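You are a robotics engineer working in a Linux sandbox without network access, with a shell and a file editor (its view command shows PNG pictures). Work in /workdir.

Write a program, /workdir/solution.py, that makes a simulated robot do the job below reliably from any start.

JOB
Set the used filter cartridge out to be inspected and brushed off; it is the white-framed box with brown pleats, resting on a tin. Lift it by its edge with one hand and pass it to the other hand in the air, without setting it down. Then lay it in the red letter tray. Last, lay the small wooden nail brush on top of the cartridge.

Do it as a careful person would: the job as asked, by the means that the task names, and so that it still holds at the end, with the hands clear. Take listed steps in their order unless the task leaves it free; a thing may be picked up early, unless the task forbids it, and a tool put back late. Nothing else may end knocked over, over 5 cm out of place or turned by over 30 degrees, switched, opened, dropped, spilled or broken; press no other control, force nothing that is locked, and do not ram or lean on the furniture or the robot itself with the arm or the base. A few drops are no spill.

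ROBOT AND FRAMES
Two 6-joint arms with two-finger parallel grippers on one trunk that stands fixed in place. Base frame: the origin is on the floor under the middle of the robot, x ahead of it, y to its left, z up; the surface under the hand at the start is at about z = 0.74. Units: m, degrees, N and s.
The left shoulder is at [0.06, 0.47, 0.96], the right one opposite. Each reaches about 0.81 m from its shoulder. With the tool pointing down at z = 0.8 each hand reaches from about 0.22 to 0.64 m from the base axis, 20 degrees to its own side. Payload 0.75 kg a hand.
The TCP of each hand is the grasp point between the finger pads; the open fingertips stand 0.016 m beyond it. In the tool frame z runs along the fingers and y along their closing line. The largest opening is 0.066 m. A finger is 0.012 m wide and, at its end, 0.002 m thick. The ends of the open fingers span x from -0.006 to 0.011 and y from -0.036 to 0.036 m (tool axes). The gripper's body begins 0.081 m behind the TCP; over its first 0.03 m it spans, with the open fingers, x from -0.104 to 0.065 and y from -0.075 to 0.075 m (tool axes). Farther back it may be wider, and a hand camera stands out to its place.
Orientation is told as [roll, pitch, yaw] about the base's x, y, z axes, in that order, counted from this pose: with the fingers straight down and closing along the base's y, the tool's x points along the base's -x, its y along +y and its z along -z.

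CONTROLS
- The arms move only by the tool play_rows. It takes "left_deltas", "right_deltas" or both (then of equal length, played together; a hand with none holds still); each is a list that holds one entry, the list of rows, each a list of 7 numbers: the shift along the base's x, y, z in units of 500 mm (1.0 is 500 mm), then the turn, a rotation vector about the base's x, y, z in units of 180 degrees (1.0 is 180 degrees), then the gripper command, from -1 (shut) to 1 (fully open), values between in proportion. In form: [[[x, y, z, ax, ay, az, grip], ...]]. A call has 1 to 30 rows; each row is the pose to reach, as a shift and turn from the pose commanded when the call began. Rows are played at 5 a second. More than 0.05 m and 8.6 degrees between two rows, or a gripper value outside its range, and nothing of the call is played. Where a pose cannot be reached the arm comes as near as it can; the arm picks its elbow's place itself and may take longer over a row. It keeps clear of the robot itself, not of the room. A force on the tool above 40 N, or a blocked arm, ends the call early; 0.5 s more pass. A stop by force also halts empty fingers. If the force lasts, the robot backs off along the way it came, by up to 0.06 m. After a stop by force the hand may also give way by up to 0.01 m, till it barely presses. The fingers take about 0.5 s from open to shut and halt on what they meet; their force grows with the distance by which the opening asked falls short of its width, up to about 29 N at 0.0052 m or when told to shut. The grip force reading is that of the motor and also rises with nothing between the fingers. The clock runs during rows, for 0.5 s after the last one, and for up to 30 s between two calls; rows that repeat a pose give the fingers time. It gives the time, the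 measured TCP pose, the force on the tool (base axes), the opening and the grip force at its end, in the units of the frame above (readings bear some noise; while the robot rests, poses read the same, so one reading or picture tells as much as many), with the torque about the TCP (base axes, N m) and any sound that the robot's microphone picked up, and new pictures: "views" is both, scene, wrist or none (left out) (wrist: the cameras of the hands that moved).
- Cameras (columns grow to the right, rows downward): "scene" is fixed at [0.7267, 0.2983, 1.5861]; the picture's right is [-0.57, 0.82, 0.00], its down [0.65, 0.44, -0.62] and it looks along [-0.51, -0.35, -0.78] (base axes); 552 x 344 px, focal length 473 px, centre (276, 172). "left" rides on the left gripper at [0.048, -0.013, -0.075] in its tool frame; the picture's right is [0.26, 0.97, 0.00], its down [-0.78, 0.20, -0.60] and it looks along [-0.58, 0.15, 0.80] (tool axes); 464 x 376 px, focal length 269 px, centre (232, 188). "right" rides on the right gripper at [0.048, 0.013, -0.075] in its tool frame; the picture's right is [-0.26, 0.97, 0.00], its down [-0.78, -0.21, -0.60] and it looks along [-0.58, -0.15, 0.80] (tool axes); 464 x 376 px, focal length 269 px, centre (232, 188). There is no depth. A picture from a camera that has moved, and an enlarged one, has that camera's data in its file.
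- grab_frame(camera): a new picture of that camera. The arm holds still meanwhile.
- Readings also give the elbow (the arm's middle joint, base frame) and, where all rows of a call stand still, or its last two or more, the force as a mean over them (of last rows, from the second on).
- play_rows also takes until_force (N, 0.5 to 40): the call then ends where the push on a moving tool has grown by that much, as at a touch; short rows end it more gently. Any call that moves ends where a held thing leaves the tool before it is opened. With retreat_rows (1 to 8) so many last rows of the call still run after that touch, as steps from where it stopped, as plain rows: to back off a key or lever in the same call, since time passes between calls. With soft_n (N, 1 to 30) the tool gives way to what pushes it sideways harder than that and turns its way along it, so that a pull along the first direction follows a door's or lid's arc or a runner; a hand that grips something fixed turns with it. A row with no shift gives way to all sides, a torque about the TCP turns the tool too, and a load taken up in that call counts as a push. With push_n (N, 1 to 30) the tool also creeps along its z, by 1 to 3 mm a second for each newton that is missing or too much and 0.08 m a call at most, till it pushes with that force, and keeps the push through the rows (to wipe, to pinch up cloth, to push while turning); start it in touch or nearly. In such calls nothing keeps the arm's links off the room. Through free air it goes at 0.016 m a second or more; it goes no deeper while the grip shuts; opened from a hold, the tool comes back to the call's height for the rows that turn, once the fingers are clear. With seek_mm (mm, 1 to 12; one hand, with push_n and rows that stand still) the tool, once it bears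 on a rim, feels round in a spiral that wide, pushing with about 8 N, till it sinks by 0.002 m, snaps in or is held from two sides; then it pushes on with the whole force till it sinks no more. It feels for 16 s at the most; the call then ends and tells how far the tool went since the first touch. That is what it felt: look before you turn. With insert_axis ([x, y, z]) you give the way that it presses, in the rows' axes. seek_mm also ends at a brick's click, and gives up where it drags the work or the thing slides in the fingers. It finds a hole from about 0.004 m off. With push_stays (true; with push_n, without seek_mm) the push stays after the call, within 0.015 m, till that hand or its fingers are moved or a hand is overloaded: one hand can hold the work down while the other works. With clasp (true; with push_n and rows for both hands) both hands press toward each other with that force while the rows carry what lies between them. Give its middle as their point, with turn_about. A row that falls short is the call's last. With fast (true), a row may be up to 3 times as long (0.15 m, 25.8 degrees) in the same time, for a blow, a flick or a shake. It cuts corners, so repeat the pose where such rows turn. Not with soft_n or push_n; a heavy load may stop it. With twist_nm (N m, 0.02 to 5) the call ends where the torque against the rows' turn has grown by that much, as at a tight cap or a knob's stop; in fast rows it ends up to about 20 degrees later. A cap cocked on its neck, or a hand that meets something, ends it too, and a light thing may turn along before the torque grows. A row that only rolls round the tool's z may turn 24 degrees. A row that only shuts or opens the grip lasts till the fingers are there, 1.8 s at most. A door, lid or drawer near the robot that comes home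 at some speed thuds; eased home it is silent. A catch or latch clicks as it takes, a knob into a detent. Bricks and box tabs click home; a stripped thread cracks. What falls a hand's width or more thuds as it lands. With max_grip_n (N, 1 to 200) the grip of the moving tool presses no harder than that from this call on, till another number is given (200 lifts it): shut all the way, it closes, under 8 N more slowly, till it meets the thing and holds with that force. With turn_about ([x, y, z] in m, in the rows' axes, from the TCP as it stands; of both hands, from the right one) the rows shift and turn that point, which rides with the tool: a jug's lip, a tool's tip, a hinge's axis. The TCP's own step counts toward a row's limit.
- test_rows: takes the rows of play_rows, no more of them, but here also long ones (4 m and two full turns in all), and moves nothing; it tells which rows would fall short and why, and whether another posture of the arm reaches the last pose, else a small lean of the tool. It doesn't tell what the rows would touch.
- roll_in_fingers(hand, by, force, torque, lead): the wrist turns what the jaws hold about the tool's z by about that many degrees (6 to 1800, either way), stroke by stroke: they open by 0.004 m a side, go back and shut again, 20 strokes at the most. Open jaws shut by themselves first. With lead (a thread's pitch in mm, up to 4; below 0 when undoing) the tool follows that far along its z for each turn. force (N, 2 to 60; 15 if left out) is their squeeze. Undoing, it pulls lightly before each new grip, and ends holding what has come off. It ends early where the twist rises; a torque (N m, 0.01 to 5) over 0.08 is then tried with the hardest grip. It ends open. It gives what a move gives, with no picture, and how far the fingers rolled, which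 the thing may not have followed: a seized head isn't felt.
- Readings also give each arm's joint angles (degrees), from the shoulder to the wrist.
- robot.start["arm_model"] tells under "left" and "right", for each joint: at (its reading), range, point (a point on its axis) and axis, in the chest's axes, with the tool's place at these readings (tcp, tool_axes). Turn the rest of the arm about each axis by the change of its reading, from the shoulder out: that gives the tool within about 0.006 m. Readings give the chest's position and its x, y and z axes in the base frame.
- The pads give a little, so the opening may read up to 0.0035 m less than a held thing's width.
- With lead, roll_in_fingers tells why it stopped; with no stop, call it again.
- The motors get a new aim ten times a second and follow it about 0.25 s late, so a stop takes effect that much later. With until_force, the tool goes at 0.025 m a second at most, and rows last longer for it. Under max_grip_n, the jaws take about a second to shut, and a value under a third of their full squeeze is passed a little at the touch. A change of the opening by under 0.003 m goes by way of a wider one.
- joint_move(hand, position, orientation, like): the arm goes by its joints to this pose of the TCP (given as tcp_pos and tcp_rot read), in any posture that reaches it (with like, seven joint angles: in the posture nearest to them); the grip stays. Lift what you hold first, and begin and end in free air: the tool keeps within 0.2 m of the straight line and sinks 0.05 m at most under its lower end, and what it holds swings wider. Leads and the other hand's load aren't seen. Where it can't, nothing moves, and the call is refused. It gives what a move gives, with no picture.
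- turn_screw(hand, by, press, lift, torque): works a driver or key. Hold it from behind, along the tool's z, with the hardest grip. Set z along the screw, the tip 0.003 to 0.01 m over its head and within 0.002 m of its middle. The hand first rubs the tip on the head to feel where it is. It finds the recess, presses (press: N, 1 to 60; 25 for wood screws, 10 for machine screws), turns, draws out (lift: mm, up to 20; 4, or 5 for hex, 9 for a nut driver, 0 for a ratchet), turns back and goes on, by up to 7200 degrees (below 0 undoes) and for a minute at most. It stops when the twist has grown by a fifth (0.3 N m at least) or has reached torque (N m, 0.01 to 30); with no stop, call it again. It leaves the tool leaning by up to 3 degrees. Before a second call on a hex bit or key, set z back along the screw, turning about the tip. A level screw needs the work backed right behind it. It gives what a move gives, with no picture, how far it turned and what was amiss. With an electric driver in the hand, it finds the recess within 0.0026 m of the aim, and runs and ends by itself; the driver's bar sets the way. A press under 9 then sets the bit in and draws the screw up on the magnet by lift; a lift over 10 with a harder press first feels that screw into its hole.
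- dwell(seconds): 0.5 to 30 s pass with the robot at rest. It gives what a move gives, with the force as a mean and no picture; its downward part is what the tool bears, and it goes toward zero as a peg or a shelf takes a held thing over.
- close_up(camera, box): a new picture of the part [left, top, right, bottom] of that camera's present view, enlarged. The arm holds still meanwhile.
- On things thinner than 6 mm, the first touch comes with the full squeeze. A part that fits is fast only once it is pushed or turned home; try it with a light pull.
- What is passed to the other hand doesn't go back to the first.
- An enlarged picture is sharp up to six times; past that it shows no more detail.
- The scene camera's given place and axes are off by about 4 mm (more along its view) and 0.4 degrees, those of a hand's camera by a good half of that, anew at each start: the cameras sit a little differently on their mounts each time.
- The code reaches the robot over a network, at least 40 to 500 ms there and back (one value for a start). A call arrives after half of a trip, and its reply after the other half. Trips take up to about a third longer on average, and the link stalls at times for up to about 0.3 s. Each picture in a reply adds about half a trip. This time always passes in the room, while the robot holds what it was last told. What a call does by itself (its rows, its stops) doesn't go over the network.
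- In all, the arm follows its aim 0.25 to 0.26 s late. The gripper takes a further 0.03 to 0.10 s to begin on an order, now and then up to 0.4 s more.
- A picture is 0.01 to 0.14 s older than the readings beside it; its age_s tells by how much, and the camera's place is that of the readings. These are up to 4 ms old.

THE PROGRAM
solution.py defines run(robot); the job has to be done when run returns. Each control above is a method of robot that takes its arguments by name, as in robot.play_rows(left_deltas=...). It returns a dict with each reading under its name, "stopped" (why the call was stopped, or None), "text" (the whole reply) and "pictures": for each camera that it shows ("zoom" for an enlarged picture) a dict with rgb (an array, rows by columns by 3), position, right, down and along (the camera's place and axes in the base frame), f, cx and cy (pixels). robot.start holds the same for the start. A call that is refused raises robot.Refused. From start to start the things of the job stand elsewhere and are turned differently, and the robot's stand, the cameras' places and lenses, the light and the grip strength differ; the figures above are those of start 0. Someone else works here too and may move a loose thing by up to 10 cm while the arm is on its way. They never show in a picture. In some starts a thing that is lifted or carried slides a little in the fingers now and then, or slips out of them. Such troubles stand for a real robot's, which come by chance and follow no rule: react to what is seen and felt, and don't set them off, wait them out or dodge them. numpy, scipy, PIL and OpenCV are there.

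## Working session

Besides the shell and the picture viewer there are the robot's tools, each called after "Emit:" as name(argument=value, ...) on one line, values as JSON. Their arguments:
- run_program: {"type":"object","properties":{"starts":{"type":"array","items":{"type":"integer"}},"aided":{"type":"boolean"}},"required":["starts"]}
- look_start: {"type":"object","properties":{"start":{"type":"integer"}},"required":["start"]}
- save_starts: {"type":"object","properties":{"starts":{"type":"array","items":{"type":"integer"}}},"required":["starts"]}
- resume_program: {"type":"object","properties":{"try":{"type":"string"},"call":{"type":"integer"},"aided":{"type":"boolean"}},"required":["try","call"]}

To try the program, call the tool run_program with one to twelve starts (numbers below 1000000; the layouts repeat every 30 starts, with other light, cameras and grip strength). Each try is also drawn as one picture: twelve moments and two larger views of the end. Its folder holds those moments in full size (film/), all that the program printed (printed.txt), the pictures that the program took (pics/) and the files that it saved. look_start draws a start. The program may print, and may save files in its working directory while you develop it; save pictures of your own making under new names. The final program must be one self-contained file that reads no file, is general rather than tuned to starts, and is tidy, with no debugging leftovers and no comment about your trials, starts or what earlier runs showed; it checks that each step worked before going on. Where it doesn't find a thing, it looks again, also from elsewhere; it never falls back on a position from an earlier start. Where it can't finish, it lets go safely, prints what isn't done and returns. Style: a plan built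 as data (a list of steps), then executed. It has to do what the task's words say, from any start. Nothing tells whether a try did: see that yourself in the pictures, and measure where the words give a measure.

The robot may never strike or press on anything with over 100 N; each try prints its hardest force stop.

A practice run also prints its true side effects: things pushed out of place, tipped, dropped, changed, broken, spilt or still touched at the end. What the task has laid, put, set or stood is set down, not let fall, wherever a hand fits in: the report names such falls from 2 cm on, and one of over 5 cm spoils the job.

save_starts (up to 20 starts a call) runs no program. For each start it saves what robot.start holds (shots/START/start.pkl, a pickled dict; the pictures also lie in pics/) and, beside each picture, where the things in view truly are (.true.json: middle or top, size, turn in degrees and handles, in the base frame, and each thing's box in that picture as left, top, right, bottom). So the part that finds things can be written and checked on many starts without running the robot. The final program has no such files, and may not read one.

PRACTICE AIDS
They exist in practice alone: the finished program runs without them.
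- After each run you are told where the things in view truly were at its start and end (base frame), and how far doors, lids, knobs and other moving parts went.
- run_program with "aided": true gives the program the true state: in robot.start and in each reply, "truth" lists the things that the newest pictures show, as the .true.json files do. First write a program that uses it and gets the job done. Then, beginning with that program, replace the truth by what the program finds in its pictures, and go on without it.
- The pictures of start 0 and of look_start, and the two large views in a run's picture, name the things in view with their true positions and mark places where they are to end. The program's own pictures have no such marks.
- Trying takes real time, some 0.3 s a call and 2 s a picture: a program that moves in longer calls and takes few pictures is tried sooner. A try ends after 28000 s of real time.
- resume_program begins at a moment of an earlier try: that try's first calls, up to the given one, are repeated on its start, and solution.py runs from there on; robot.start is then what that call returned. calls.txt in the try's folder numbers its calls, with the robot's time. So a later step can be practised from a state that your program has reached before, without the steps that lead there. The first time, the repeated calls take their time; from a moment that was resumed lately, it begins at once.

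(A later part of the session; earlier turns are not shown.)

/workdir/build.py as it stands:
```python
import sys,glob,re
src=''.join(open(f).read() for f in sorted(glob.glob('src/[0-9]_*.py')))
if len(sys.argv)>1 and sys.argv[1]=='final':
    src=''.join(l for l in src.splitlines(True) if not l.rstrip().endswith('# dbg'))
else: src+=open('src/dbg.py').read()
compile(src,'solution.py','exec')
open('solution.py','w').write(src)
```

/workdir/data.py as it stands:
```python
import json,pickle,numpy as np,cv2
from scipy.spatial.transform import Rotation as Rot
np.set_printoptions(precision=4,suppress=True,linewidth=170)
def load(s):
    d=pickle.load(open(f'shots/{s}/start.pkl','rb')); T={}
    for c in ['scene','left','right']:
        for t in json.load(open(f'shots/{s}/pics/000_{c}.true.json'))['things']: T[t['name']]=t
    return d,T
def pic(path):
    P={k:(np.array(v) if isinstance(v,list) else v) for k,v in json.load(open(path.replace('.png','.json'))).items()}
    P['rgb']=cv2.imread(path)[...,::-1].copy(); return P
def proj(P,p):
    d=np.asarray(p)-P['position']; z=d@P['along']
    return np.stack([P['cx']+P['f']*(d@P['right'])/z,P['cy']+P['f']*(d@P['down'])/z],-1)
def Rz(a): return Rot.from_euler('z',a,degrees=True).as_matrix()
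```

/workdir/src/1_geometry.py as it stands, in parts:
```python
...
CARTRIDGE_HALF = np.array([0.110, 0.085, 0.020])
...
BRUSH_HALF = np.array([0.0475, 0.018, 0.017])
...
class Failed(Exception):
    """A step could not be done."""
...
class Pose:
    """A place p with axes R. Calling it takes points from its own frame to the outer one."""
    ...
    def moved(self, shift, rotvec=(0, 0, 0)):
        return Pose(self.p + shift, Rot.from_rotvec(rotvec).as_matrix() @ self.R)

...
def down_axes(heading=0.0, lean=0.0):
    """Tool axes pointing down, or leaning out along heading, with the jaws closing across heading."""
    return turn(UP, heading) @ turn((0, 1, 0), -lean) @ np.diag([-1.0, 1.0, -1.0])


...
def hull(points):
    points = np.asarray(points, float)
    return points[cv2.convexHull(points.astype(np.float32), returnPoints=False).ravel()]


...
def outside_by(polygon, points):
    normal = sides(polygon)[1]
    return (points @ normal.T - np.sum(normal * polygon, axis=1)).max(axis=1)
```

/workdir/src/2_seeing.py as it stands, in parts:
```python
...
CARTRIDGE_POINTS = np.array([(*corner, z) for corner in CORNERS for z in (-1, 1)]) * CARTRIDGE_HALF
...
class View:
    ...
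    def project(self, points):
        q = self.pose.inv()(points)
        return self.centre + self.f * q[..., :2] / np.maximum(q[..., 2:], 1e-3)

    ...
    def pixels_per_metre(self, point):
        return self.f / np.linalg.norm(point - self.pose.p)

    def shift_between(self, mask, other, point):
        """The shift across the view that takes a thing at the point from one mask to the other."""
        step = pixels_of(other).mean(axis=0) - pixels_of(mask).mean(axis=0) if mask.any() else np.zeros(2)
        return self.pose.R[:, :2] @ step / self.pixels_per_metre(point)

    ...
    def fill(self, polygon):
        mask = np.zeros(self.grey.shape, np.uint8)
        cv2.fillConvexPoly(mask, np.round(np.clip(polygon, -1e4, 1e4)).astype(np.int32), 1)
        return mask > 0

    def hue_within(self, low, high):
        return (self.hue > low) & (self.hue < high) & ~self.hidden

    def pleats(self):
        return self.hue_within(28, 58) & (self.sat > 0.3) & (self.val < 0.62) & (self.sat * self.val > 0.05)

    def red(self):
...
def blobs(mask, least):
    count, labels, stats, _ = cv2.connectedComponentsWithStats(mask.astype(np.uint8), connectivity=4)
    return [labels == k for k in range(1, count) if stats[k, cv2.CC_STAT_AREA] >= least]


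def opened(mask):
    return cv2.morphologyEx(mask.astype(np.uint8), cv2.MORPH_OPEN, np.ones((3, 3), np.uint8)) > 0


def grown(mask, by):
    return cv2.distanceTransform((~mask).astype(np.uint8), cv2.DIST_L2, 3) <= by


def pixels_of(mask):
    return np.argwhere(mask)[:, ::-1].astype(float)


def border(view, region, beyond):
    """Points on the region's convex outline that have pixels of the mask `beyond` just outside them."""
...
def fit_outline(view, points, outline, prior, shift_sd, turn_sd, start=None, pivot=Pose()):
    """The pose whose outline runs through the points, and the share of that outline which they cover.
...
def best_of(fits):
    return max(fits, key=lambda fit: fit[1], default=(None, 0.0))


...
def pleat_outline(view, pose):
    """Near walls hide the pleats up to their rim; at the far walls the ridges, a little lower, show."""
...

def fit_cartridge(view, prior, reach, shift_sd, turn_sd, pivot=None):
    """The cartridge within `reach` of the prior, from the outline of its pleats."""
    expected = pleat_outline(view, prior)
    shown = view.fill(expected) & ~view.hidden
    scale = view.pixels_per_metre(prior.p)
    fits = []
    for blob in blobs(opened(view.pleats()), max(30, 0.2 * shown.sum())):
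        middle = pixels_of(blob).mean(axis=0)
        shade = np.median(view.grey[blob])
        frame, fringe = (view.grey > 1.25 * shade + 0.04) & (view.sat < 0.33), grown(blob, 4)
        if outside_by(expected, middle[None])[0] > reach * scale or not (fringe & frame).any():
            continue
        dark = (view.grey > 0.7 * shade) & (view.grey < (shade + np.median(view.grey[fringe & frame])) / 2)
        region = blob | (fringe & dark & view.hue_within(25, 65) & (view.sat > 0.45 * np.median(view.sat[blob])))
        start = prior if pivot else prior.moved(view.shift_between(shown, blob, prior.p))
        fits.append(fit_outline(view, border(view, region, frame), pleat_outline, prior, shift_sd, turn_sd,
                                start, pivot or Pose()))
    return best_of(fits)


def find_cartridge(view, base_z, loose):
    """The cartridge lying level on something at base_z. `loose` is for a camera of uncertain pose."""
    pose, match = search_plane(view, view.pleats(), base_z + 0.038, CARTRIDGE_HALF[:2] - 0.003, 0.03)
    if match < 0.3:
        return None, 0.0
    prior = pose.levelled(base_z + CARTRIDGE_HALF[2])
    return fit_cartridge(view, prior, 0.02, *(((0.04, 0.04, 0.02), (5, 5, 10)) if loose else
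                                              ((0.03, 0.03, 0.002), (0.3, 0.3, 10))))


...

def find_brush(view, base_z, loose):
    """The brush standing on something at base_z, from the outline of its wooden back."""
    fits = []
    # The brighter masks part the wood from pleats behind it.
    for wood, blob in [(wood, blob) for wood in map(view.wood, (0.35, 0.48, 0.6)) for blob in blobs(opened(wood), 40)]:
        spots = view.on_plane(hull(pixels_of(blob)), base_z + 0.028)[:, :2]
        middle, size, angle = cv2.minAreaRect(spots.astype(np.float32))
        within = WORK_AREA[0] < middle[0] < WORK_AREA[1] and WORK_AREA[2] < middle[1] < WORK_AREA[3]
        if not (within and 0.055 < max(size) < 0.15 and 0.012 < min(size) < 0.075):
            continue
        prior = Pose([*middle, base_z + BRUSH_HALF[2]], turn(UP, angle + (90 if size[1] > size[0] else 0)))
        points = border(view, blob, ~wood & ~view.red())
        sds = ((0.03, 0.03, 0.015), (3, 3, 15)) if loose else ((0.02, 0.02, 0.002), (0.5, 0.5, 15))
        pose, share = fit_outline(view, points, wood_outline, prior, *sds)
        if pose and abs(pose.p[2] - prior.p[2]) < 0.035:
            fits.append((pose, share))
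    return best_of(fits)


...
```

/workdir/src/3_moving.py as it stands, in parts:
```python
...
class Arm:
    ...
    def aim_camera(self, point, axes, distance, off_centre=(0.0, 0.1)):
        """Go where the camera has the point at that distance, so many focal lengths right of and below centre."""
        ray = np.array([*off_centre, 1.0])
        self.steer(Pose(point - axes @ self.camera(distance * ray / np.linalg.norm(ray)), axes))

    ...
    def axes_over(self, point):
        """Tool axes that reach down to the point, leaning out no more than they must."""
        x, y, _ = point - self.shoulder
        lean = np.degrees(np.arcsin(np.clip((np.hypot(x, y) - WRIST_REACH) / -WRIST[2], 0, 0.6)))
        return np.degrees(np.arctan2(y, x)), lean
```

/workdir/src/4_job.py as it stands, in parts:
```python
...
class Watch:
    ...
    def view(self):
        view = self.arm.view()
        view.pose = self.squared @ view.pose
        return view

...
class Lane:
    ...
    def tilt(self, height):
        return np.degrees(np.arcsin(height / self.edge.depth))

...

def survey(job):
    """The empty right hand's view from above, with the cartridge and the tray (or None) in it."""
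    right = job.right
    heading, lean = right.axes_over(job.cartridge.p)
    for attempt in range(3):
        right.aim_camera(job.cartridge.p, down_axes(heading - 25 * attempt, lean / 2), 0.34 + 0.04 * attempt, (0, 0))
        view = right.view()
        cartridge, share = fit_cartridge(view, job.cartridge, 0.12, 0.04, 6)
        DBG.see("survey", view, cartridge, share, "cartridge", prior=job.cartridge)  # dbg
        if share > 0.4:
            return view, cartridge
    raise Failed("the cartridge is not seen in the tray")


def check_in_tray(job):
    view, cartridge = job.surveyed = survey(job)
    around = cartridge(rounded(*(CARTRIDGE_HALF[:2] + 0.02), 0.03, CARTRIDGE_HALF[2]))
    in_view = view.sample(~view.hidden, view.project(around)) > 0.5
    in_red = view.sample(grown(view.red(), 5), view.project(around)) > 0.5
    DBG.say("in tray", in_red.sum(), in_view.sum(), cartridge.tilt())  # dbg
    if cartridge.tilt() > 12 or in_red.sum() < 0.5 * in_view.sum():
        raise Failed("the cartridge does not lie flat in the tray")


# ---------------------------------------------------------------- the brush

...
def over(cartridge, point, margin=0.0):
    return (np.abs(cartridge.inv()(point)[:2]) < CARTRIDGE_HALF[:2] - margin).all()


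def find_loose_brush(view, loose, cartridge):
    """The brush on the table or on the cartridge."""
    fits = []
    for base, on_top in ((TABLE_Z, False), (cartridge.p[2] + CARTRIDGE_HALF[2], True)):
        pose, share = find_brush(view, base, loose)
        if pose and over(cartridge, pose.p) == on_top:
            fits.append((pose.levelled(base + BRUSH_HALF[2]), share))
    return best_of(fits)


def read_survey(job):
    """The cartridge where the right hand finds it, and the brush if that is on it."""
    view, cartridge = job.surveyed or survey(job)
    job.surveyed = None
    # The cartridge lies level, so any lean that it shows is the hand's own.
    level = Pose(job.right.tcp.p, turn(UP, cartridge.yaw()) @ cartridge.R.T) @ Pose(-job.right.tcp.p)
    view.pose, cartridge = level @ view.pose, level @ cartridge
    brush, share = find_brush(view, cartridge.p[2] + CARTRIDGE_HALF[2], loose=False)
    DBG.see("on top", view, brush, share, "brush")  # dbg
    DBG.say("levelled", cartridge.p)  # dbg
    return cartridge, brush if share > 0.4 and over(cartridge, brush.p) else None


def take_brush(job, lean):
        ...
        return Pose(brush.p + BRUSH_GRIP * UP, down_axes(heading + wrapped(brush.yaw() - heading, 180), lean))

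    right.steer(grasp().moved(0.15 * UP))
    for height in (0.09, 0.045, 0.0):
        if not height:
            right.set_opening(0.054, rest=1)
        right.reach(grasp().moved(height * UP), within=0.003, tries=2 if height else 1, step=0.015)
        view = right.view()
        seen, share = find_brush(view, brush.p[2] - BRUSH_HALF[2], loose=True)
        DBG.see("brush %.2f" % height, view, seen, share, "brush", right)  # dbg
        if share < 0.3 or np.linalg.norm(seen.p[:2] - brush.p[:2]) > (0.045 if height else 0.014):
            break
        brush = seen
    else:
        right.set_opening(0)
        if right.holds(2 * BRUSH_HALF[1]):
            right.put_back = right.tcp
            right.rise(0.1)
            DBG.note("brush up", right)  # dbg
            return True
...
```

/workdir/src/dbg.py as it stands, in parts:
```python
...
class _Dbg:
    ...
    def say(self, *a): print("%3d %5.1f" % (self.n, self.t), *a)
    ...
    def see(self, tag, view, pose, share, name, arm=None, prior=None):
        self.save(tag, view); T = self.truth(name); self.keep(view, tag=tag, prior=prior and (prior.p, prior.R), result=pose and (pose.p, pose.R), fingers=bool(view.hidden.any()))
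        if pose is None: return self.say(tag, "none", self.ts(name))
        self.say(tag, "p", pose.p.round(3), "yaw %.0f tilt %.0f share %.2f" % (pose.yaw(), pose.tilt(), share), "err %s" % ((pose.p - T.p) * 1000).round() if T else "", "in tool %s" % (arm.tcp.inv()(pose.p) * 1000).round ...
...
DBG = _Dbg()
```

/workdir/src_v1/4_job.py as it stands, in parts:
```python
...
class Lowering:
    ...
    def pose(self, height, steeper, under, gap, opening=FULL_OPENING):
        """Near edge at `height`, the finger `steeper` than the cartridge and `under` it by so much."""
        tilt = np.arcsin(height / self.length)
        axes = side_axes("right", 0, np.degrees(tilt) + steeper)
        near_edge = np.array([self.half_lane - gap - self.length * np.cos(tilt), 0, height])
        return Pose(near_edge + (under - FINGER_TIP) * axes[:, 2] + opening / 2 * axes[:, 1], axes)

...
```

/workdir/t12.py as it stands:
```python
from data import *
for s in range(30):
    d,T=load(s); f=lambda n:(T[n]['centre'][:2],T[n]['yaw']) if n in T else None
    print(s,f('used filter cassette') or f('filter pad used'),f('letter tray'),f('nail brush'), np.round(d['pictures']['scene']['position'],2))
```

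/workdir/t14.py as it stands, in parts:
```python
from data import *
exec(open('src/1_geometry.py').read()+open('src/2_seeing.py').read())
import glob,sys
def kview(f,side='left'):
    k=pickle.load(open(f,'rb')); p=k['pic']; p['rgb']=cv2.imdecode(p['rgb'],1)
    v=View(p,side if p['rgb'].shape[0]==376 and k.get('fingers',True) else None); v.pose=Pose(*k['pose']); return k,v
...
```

View /workdir/v/m1.jpg

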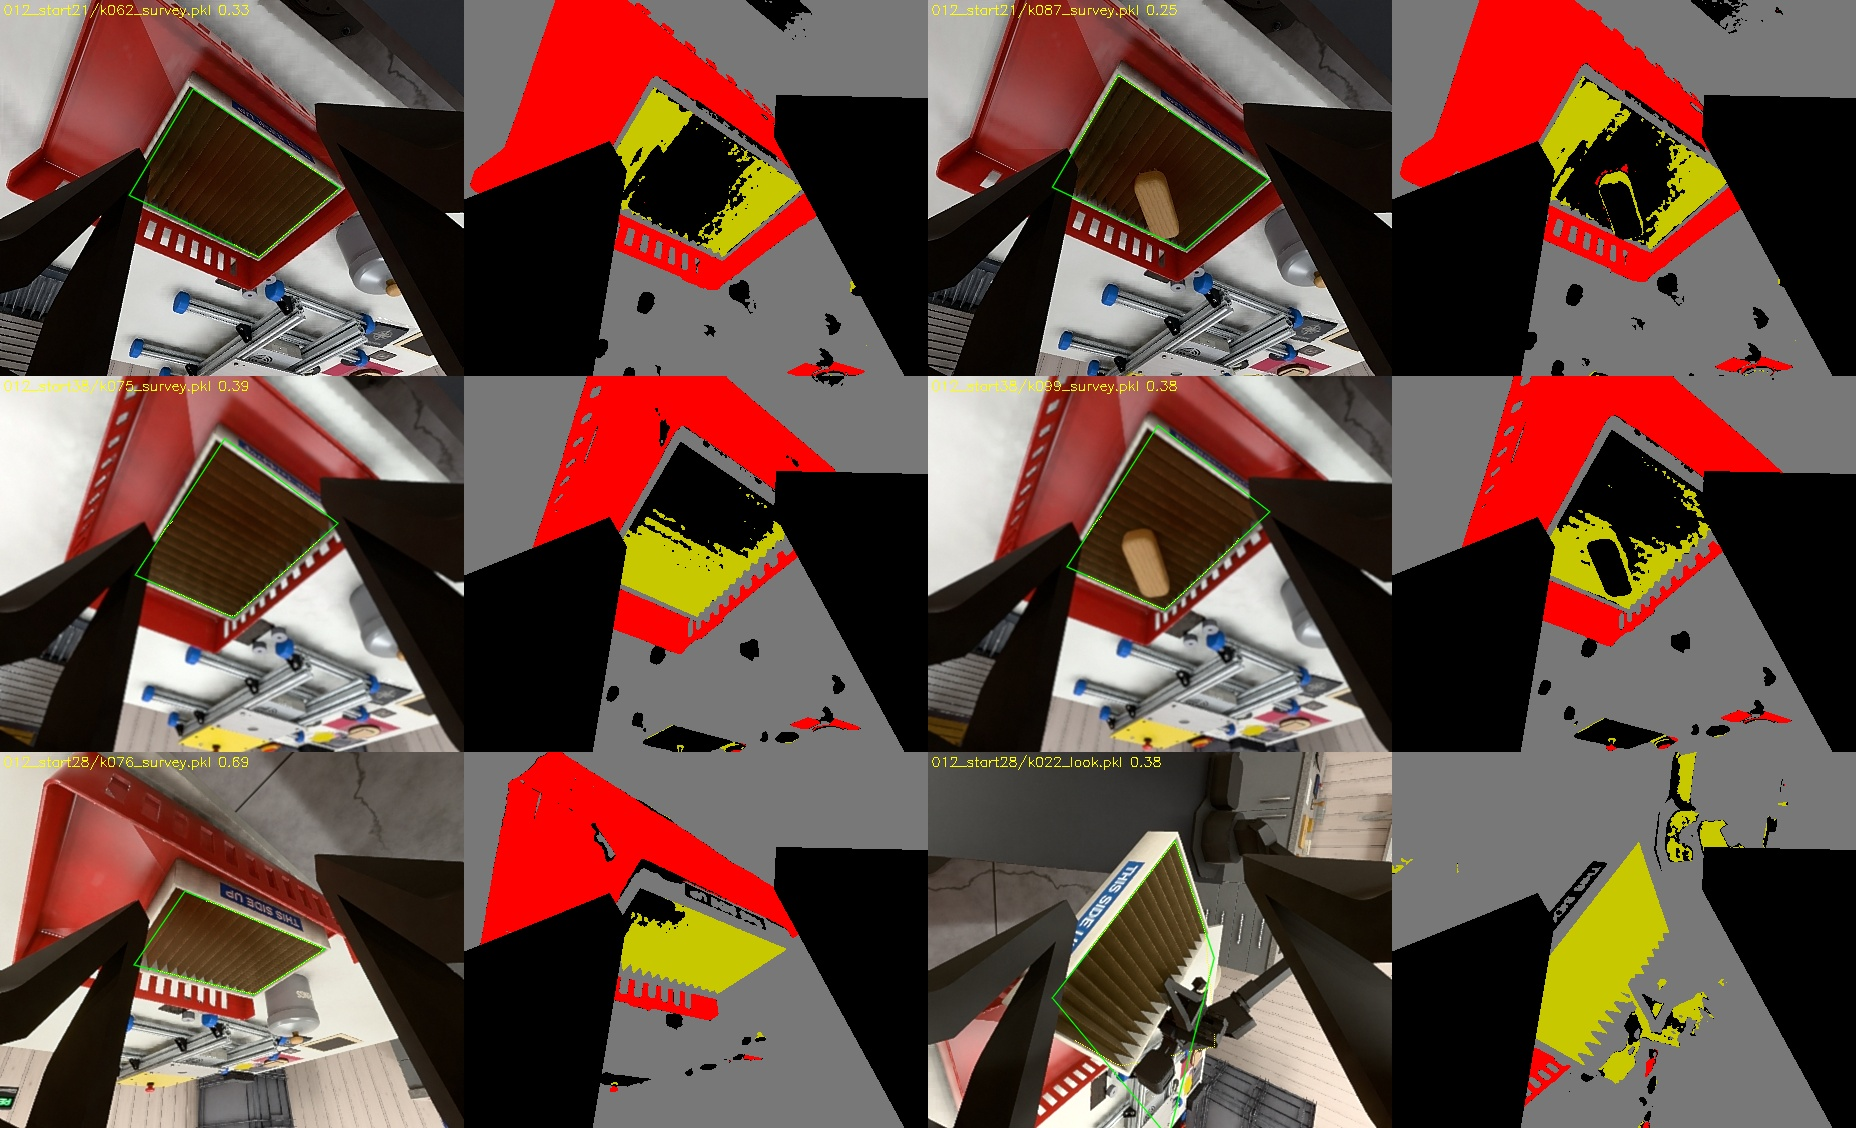

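```bash
cd /workdir && cat > t16.py <<'E'
from t14 import *
np.set_printoptions(precision=2,suppress=True,linewidth=200)
for f in sorted(glob.glob('runs/012*/k*_survey.pkl')+glob.glob('runs/01[12]*/k*_look.pkl')):
    k=pickle.load(open(f,'rb'))
    n=int(f.split('/k')[1][:3])
    side='right' if 'survey' in f or n>15 else 'left'
    k,v=kview(f,side)
    if not k.get('result'): print(f,'none'); continue
    P=Pose(*k['result'])
    m=v.fill(pleat_outline(v,P))&~v.hidden
    m=cv2.erode(m.astype(np.uint8),np.ones((11,11),np.uint8))>0
    q=[2,10,50,90]
    red=v.red()
    print(f[5:].ljust(30),'h',np.percentile(v.hue[m],q),'s',np.percentile(v.sat[m],q),'v',np.percentile(v.val[m],q),'red h',np.percentile(v.hue[red],[50,90,98]) if red.any() else '')
k,v=kview('runs/012_start28/k022_look.pkl','right')
m=v.pleats().copy(); m[:, :270]=0
print('gripper',np.percentile(v.hue[m],[10,50,90]),np.percentile(v.sat[m],[10,50,90,98]),np.percentile(v.val[m],[10,50,90]))
E
python3 t16.py
```

```text
011_start0/k004_look.pkl       h [32.93 35.55 37.07 38.2 ] s [0.55 0.59 0.67 0.83] v [0.13 0.18 0.27 0.32] red h [3.66 4.73 6.04]
011_start0/k024_look.pkl       h [37.21 37.97 39.16 40.46] s [0.37 0.48 0.59 0.8 ] v [0.17 0.2  0.29 0.36] red h [0.15 2.96 7.29]
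011_start1/k004_look.pkl       h [30.92 35.29 37.32 38.34] s [0.56 0.62 0.7  0.83] v [0.11 0.17 0.24 0.29] red h [ 3.78  5.93 12.12]
011_start1/k023_look.pkl       h [30.46 34.12 38.84 40.4 ] s [0.45 0.52 0.65 0.95] v [0.09 0.11 0.23 0.29] red h [3.23 4.52 5.1 ]
011_start3/k004_look.pkl       h [32.68 36.63 38.72 39.8 ] s [0.57 0.62 0.69 0.85] v [0.12 0.16 0.26 0.31] red h [ 4.88  9.49 12.57]
011_start3/k023_look.pkl       h [27.93 33.25 40.01 41.55] s [0.33 0.5  0.6  0.94] v [0.1  0.13 0.29 0.34] red h [ 4.56  9.71 12.59]
012_start17/k004_look.pkl      h [35.87 37.99 39.08 40.09] s [0.5  0.54 0.61 0.75] v [0.14 0.22 0.3  0.35] red h [ 6.22  7.8  11.62]
012_start17/k022_look.pkl      h [38.59 40.02 41.08 42.13] s [0.36 0.43 0.49 0.58] v [0.18 0.31 0.36 0.42] red h [5.38 6.36 7.52]
012_start17/k067_survey.pkl    h [26.85 27.6  30.63 33.89] s [0.64 0.72 0.83 0.9 ] v [0.23 0.24 0.28 0.33] red h [5.16 7.13 9.12]
012_start17/k089_survey.pkl    h [26.66 27.75 30.45 33.07] s [0.46 0.5  0.81 0.9 ] v [0.21 0.24 0.29 0.79] red h [5.06 7.19 9.1 ]
012_start21/k004_look.pkl      h [31.97 36.46 38.77 40.08] s [0.55 0.59 0.66 0.88] v [0.1  0.14 0.25 0.3 ] red h [ 4.17  8.86 12.5 ]
012_start21/k021_look.pkl      h [37.48 38.81 40.24 41.85] s [0.05 0.52 0.69 0.85] v [0.15 0.18 0.25 0.33] red h [ 3.63  5.79 10.86]
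012_start21/k062_survey.pkl    h [18.65 21.22 26.33 32.  ] s [0.78 0.83 0.9  0.95] v [0.16 0.19 0.23 0.26] red h [2.49 4.35 6.24]
012_start21/k064_survey.pkl    h [15.15 17.65 27.56 35.94] s [0.69 0.78 0.92 0.98] v [0.11 0.13 0.19 0.24] red h [ 2.69  5.1  13.73]
012_start21/k066_survey.pkl    h [14.72 18.14 27.85 36.43] s [0.69 0.76 0.87 0.98] v [0.11 0.13 0.19 0.27] red h [ 3.34  5.18 13.57]
012_start21/k087_survey.pkl    h [16.78 19.46 27.8  33.85] s [0.49 0.61 0.89 0.96] v [0.15 0.17 0.22 0.6 ] red h [2.39 4.21 6.3 ]
012_start21/k089_survey.pkl    h [10.67 15.04 28.11 35.41] s [0.5  0.65 0.93 0.99] v [0.09 0.12 0.19 0.46] red h [ 2.92  8.87 13.86]
012_start21/k091_survey.pkl    h [11.93 16.28 29.72 35.85] s [0.49 0.68 0.89 0.98] v [0.1  0.12 0.19 0.53] red h [ 3.37  6.42 13.85]
012_start22/k004_look.pkl      h [32.47 37.71 41.08 42.15] s [0.64 0.7  0.79 0.93] v [0.11 0.16 0.25 0.29] red h [ 7.14  8.48 11.11]
012_start22/k025_look.pkl      h [40.42 41.65 42.75 43.89] s [0.14 0.58 0.67 0.74] v [0.2  0.27 0.31 0.36] red h [7.32 8.17 8.99]
012_start22/k071_survey.pkl    h [27.02 27.89 30.43 34.13] s [0.78 0.84 0.91 0.96] v [0.2  0.21 0.25 0.3 ] red h [6.32 8.11 9.52]
012_start22/k081_survey.pkl    h [26.63 27.56 30.06 33.77] s [0.79 0.85 0.92 0.96] v [0.2  0.21 0.25 0.29] red h [6.24 8.02 9.54]
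012_start22/k103_survey.pkl    h [25.83 27.98 30.31 33.62] s [0.49 0.54 0.91 0.96] v [0.18 0.21 0.26 0.75] red h [6.24 8.06 9.53]
012_start28/k004_look.pkl      h [35.21 38.35 39.51 40.74] s [0.46 0.5  0.58 0.75] v [0.12 0.21 0.31 0.38] red h [6.18 7.42 8.67]
012_start28/k022_look.pkl      h [-162.37 -150.41   40.35   44.53] s [0.02 0.05 0.55 0.75] v [0.09 0.16 0.32 0.85] red h [5.82 7.6  8.73]
012_start28/k024_look.pkl      h [-167.59 -151.13   40.58   69.32] s [0.03 0.05 0.52 0.71] v [0.1  0.19 0.34 0.87] red h [6.26 7.65 8.66]
012_start28/k026_look.pkl      h [39.59 40.07 40.94 41.92] s [0.18 0.48 0.6  0.75] v [0.22 0.25 0.32 0.39] red h [6.4  7.81 9.29]
012_start28/k076_survey.pkl    h [25.05 28.09 32.53 35.99] s [0.48 0.52 0.6  0.8 ] v [0.29 0.31 0.37 0.41] red h [ 5.74  8.12 10.82]
012_start31/k006_look.pkl      h [34.92 40.16 41.61 42.57] s [0.65 0.7  0.79 0.87] v [0.12 0.2  0.27 0.32] red h [ 7.93  9.52 12.19]
012_start31/k023_look.pkl      h [32.57 36.82 42.52 43.93] s [0.49 0.67 0.77 0.97] v [0.11 0.13 0.26 0.31] red h [7.96 9.32 9.83]
012_start31/k069_survey.pkl    h [27.35 28.5  30.61 34.12] s [0.86 0.89 0.93 0.97] v [0.2  0.21 0.25 0.29] red h [7.09 8.89 9.89]
012_start31/k092_survey.pkl    h [26.96 28.66 30.55 34.19] s [0.52 0.6  0.93 0.97] v [0.2  0.22 0.26 0.69] red h [7.12 8.86 9.9 ]
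012_start38/k006_look.pkl      h [35.38 37.88 39.62 40.79] s [0.55 0.62 0.75 0.9 ] v [0.11 0.14 0.2  0.25] red h [4.14 5.31 8.61]
012_start38/k025_look.pkl      h [38.24 38.84 39.77 40.7 ] s [0.47 0.49 0.54 0.59] v [0.26 0.28 0.32 0.36] red h [3.77 4.7  5.28]
012_start38/k075_survey.pkl    h [23.24 24.42 27.51 31.69] s [0.69 0.79 0.88 0.94] v [0.19 0.2  0.24 0.27] red h [2.69 4.83 6.09]
012_start38/k077_survey.pkl    h [17.76 21.96 29.03 33.63] s [0.62 0.66 0.86 0.97] v [0.17 0.19 0.24 0.29] red h [3.28 4.87 6.26]
012_start38/k099_survey.pkl    h [22.33 24.46 27.17 31.77] s [0.47 0.52 0.88 0.94] v [0.18 0.2  0.24 0.68] red h [2.72 4.81 5.97]
012_start38/k101_survey.pkl    h [17.17 19.82 27.97 32.64] s [0.47 0.53 0.88 0.98] v [0.15 0.18 0.23 0.71] red h [3.15 4.86 6.38]
gripper [33.89 38.61 42.11] [0.35 0.5  0.69 0.79] [0.09 0.11 0.16]
```

```bash
cd /workdir && python3 - <<'E'
import re
p='src/2_seeing.py'; s=open(p).read()
s=s.replace('''    def pleats(self):
        return self.hue_within(28, 58) & (self.sat > 0.3) & (self.val < 0.62) & (self.sat * self.val > 0.05)
''','''    def pleats(self, least_hue=28):
        return self.hue_within(least_hue, 58) & (self.sat > 0.3) & (self.val < 0.62) & (self.sat * self.val > 0.05)
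''')
old=s[s.index('def fit_cartridge('):s.index('def find_cartridge(')]
new='''def fit_cartridge(view, prior, reach, shift_sd, turn_sd, pivot=None):
    """The cartridge within `reach` of the prior, from the outline of its pleats."""
    expected = pleat_outline(view, prior)
    shown = view.fill(expected) & ~view.hidden
    scale = view.pixels_per_metre(prior.p)
    # The second mask takes in pleats that the tray tints red; the third leaves out a dark gripper on them.
    masks = view.pleats(), view.pleats(17), view.pleats() & (view.val > 0.17)
    fits = []
    for blob in (blob for mask in masks for blob in blobs(opened(mask), max(30, 0.2 * shown.sum()))):
        middle = pixels_of(blob).mean(axis=0)
        shade = np.median(view.grey[blob])
        frame, fringe = (view.grey > 1.25 * shade + 0.04) & (view.sat < 0.33), grown(blob, 4)
        if outside_by(expected, middle[None])[0] > reach * scale or not (fringe & frame).any():
            continue
        dark = (view.grey > 0.7 * shade) & (view.grey < (shade + np.median(view.grey[fringe & frame])) / 2)
        brown = view.hue_within(np.median(view.hue[blob]) - 14, 65) & (view.sat > 0.45 * np.median(view.sat[blob]))
        start = prior if pivot else prior.moved(view.shift_between(shown, blob, prior.p))
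        fits.append(fit_outline(view, border(view, blob | (fringe & dark & brown), frame), pleat_outline, prior,
                                shift_sd, turn_sd, start, pivot or Pose()))
        if fits[-1][1] > 0.8:
            break
    return best_of(fits)


'''
s=s.replace(old,new)
open(p,'w').write(s)
E
cat > t17.py <<'E'
from t14 import *
import time
np.set_printoptions(precision=3,suppress=True,linewidth=200)
for f in sorted(glob.glob('runs/012*/k*_survey.pkl')+glob.glob('runs/01[12]*/k*_look.pkl')):
    n=int(f.split('/k')[1][:3])
    side='right' if 'survey' in f or n>15 else 'left'
    k,v=kview(f,side)
    t=time.time()
    c,s=fit_cartridge(v,Pose(*k['prior']),0.12,*((0.04,6) if 'survey' in f else (0.05,8)))
    T=k['known']['used filter cassette']['centre']
    P=Pose(*k['result'])
    print(f[5:].ljust(30),'%.2f'%s,((c.p-T)*1000).round(),round(c.tilt()),'was',((P.p-T)*1000).round(),round(P.tilt()),len(v.marks),'%.2fs'%(time.time()-t))
E
python3 t17.py
```

```text
011_start0/k004_look.pkl       0.99 [ 9. -5.  9.] 1 was [ 9. -5.  9.] 1 1 0.04s
011_start0/k024_look.pkl       0.73 [ 1.  4. -9.] 5 was [ 2.  4. -8.] 5 3 0.10s
011_start1/k004_look.pkl       0.99 [20. -9. 16.] 4 was [20. -9. 16.] 4 1 0.04s
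011_start1/k023_look.pkl       0.73 [-14. -11. -24.] 4 was [-14. -11. -24.] 4 3 0.12s
011_start3/k004_look.pkl       0.98 [11. -9.  9.] 3 was [11. -9.  9.] 3 1 0.03s
011_start3/k023_look.pkl       0.97 [ 13.   0. -18.] 3 was [ 13.   0. -18.] 3 1 0.03s
012_start17/k004_look.pkl      0.99 [ -9.  -2. -11.] 3 was [ -9.  -2. -11.] 3 1 0.04s
012_start17/k022_look.pkl      0.95 [6. 2. 6.] 5 was [6. 2. 6.] 5 1 0.03s
012_start17/k067_survey.pkl    0.77 [ -4.  -3. -10.] 3 was [ -1.  -2. -13.] 3 3 0.10s
012_start17/k089_survey.pkl    0.78 [ -4.  -3. -10.] 2 was [ -2.  -2. -12.] 2 3 0.09s
012_start21/k004_look.pkl      0.99 [-10.   7. -16.] 5 was [-10.   7. -16.] 5 1 0.04s
012_start21/k021_look.pkl      0.93 [ 0.  1. -3.] 4 was [ 0.  1. -3.] 4 1 0.04s
012_start21/k062_survey.pkl    0.81 [ 3.  2. -4.] 1 was [ 5.  6. -8.] 1 2 0.06s
012_start21/k064_survey.pkl    0.77 [0. 2. 1.] 3 was [  8.   0. -10.] 2 2 0.06s
012_start21/k066_survey.pkl    0.87 [1. 3. 5.] 4 was [ 12.   4. -10.] 1 2 0.06s
012_start21/k087_survey.pkl    0.77 [ 3.  1. -5.] 1 was [ 2. -1. -1.] 1 2 0.09s
012_start21/k089_survey.pkl    0.75 [-0.  2.  2.] 3 was [  8.  -1. -11.] 2 2 0.06s
012_start21/k091_survey.pkl    0.85 [0. 2. 5.] 4 was [ 11.   4. -11.] 1 2 0.06s
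012_start22/k004_look.pkl      0.88 [-18.   6. -28.] 6 was [-18.   6. -28.] 6 1 0.04s
012_start22/k025_look.pkl      0.93 [  3.   5. -14.] 4 was [-0.  3. -9.] 3 5 0.31s
012_start22/k071_survey.pkl    0.78 [ 7. -4. -6.] 2 was [ 8. -3. -7.] 3 3 0.10s
012_start22/k081_survey.pkl    0.78 [ 7. -4. -6.] 2 was [ 8. -3. -7.] 3 3 0.09s
012_start22/k103_survey.pkl    0.78 [ 7. -4. -6.] 1 was [ 9. -1. -9.] 2 3 0.10s
012_start28/k004_look.pkl      0.99 [-1. -9.  8.] 2 was [-1. -9.  8.] 2 2 0.11s
012_start28/k022_look.pkl      0.65 [ -0.  -8. -17.] 6 was [ -8. -46.  41.] 18 3 0.22s
012_start28/k024_look.pkl      0.68 [ -1.  -9. -17.] 6 was [ -9. -42.  34.] 17 3 0.21s
012_start28/k026_look.pkl      0.74 [  1. -11. -17.] 7 was [  1. -11. -17.] 7 3 0.14s
012_start28/k076_survey.pkl    0.80 [13. -4. -5.] 2 was [ 17.   5. -10.] 1 2 0.06s
012_start31/k006_look.pkl      0.98 [19. -5. 17.] 3 was [19. -5. 17.] 3 2 0.11s
012_start31/k023_look.pkl      0.74 [-14.  -7. -21.] 5 was [-14.  -7. -21.] 5 5 0.26s
012_start31/k069_survey.pkl    0.76 [ 10. -19. -14.] 4 was [ 11. -19. -14.] 4 3 0.10s
012_start31/k092_survey.pkl    0.77 [ 11. -19. -14.] 4 was [ 12. -18. -14.] 4 3 0.09s
012_start38/k006_look.pkl      0.98 [-11.   2. -18.] 5 was [-11.   2. -18.] 5 1 0.04s
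012_start38/k025_look.pkl      0.94 [-1. 10.  6.] 7 was [-1. 10.  6.] 7 1 0.04s
012_start38/k075_survey.pkl    0.77 [ -8. -22. -24.] 4 was [-10. -20. -25.] 4 3 0.10s
012_start38/k077_survey.pkl    0.91 [-11. -30. -27.] 4 was [ -6. -30. -31.] 5 2 0.07s
012_start38/k099_survey.pkl    0.77 [-10. -20. -24.] 4 was [-13. -19. -25.] 4 3 0.10s
012_start38/k101_survey.pkl    0.91 [-11. -30. -26.] 5 was [ -7. -31. -30.] 4 2 0.06s
```

```bash
cd /workdir && python3 - <<'E'
p='src/2_seeing.py'; s=open(p).read()
s=s.replace('''def find_brush(view, base_z, loose):
    """The brush standing on something at base_z, from the outline of its wooden back."""''','''def find_brush(view, base_z, loose, where):
    """The brush standing on something at base_z, at a place that `where` allows, from the outline of its back."""''')
s=s.replace('''        if pose and abs(pose.p[2] - prior.p[2]) < 0.035:''','''        if pose and abs(pose.p[2] - prior.p[2]) < 0.035 and where(pose.p):''')
open(p,'w').write(s)
p='src/4_job.py'; s=open(p).read()
old=s[s.index('def survey(job):'):s.index('# ---------------------------------------------------------------- the brush')]
new='''def survey(job):
    """The empty right hand's view from above, and the cartridge in it."""
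    right = job.right
    heading, _ = right.axes_over(job.cartridge.p)
    for attempt in range(3):
        right.aim_camera(job.cartridge.p, down_axes(heading - 25 * attempt), 0.36 + 0.04 * attempt, (0, 0))
        view = right.view()
        cartridge, share = fit_cartridge(view, job.cartridge, 0.12, 0.04, 6)
        DBG.see("survey", view, cartridge, share, "cartridge", prior=job.cartridge)  # dbg
        if share > 0.45 - 0.1 * attempt:
            return view, cartridge
    raise Failed("the cartridge is not seen in the tray")


def check_in_tray(job):
    view, cartridge = job.surveyed = survey(job)
    close_by = view.fill(hull(view.project(cartridge(CARTRIDGE_POINTS + 0.06 * np.sign(CARTRIDGE_POINTS)))))
    red = pixels_of(opened(view.red()) & close_by)
    within = len(red) > 200 and outside_by(hull(red), view.project([cartridge.p]))[0] < 0
    DBG.say("in tray", len(red), outside_by(hull(red), view.project([cartridge.p]))[0], cartridge.tilt())  # dbg
    if cartridge.tilt() > 13 or not within:
        raise Failed("the cartridge does not lie flat in the tray")


'''
s=s.replace(old,new)
s=s.replace('''        pose, share = find_brush(view, base, loose)
        if pose and over(cartridge, pose.p) == on_top:
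''','''        pose, share = find_brush(view, base, loose, lambda p: over(cartridge, p) == on_top)
        if pose:
''')
s=s.replace('''    brush, share = find_brush(view, cartridge.p[2] + CARTRIDGE_HALF[2], loose=False)
''','''    brush, share = find_brush(view, cartridge.p[2] + CARTRIDGE_HALF[2], False, partial(over, cartridge))
''')
s=s.replace('''brush if share > 0.4 and over(cartridge, brush.p) else None''','''brush if share > 0.4 else None''')
s=s.replace('''        seen, share = find_brush(view, brush.p[2] - BRUSH_HALF[2], loose=True)
        DBG.see("brush %.2f" % height, view, seen, share, "brush", right)  # dbg
        if share < 0.3 or np.linalg.norm(seen.p[:2] - brush.p[:2]) > (0.045 if height else 0.014):
''','''        seen, share = find_brush(view, brush.p[2] - BRUSH_HALF[2], True,
                                 lambda p: np.linalg.norm(p[:2] - brush.p[:2]) < (0.045 if height else 0.014))
        DBG.see("brush %.2f" % height, view, seen, share, "brush", right)  # dbg
        if share < 0.3:
''')
open(p,'w').write(s)
E
python3 build.py; python3 t12.py 2>/dev/null | head -40
```

```text
0 ([0.37, 0.2], -90.0) ([0.353, -0.103], -179.0) ([0.373, -0.348], -96.0) [0.73 0.3  1.59]
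1 ([0.37, 0.15], -90.0) ([0.41, -0.15], -90.0) ([0.446, -0.331], 13.0) [0.88 0.44 1.35]
2 ([0.42, 0.2], -90.0) ([0.388, -0.079], 88.0) ([0.422, -0.342], 33.0) [ 0.77 -0.6   1.44]
3 ([0.37, 0.15], -90.0) ([0.41, -0.15], -90.0) ([0.263, -0.403], -111.0) [0.92 0.21 1.43]
4 ([0.42, 0.15], -90.0) ([0.46, -0.15], -90.0) ([0.43, -0.358], -12.0) [0.61 0.47 1.55]
5 ([0.37, 0.1], -90.0) ([0.41, -0.2], -90.0) ([0.27, -0.427], -33.0) [0.97 0.25 1.88]
6 ([0.37, 0.1], -90.0) ([0.41, -0.2], -90.0) ([0.438, -0.4], 52.0) [ 0.67 -0.74  1.48]
7 ([0.37, 0.15], -90.0) ([0.41, -0.15], -90.0) ([0.35, -0.393], -28.0) [ 0.64 -0.63  1.55]
8 ([0.37, 0.15], -90.0) ([0.41, -0.15], -90.0) ([0.282, -0.401], 176.0) [0.23 0.4  1.62]
9 ([0.37, 0.15], -90.0) ([0.41, -0.15], -90.0) ([0.385, -0.366], 22.0) [ 0.84 -0.68  1.87]
10 ([0.37, 0.15], -90.0) ([0.41, -0.15], -90.0) ([0.348, -0.388], -75.0) [1.28 0.24 1.62]
11 ([0.37, 0.15], -90.0) ([0.41, -0.15], -90.0) ([0.247, -0.346], 157.0) [0.81 0.37 1.46]
12 ([0.37, 0.15], -90.0) ([0.41, -0.15], -90.0) ([0.306, -0.383], 30.0) [0.98 0.02 1.46]
13 ([0.37, 0.1], -90.0) ([0.41, -0.2], -90.0) ([0.296, -0.457], 53.0) [1.12 0.27 1.77]
14 ([0.42, 0.15], -90.0) ([0.46, -0.15], -90.0) ([0.432, -0.39], -170.0) [0.98 0.27 1.46]
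15 ([0.42, 0.15], -90.0) ([0.388, -0.146], -96.0) ([0.498, -0.377], -124.0) [ 0.85 -0.35  1.62]
16 ([0.37, 0.15], -90.0) ([0.41, -0.15], -90.0) ([0.403, -0.384], -158.0) [ 0.6  -0.78  1.38]
17 ([0.42, 0.15], -90.0) ([0.46, -0.15], -90.0) ([0.389, -0.33], 173.0) [ 0.76 -0.43  1.59]
18 ([0.37, 0.15], -90.0) ([0.41, -0.15], -90.0) ([0.444, -0.375], -1.0) [ 0.82 -0.25  1.63]
19 ([0.37, 0.15], -90.0) ([0.41, -0.15], -90.0) ([0.307, -0.407], -176.0) [ 0.58 -0.75  1.42]
20 ([0.42, 0.15], -90.0) ([0.46, -0.15], -90.0) ([0.357, -0.367], -96.0) [0.71 0.31 1.6 ]
21 ([0.37, 0.15], -90.0) ([0.384, -0.135], -4.0) ([0.449, -0.406], 34.0) [0.81 0.29 1.56]
22 ([0.42, 0.15], -90.0) ([0.46, -0.15], -90.0) ([0.326, -0.327], -3.0) [0.76 0.31 1.6 ]
23 ([0.42, 0.1], -90.0) ([0.46, -0.2], -90.0) ([0.393, -0.434], 133.0) [ 0.84 -0.56  1.56]
24 ([0.37, 0.15], -90.0) ([0.41, -0.15], -90.0) ([0.466, -0.404], 146.0) [ 0.87 -0.65  1.39]
25 ([0.42, 0.15], -90.0) ([0.46, -0.15], -90.0) ([0.351, -0.36], 3.0) [0.95 0.01 1.54]
26 ([0.42, 0.1], -90.0) ([0.46, -0.2], -90.0) ([0.471, -0.419], 106.0) [0.55 0.37 1.63]
27 ([0.37, 0.15], -90.0) ([0.41, -0.15], -90.0) ([0.433, -0.409], 110.0) [ 0.84 -0.67  1.4 ]
28 ([0.52, 0.3], -90.0) ([0.48, 0.054], -173.0) ([0.465, -0.262], -140.0) [0.82 0.77 1.82]
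29 ([0.37, 0.15], -90.0) ([0.41, -0.15], -90.0) ([0.454, -0.404], -85.0) [0.93 0.35 1.41]
```

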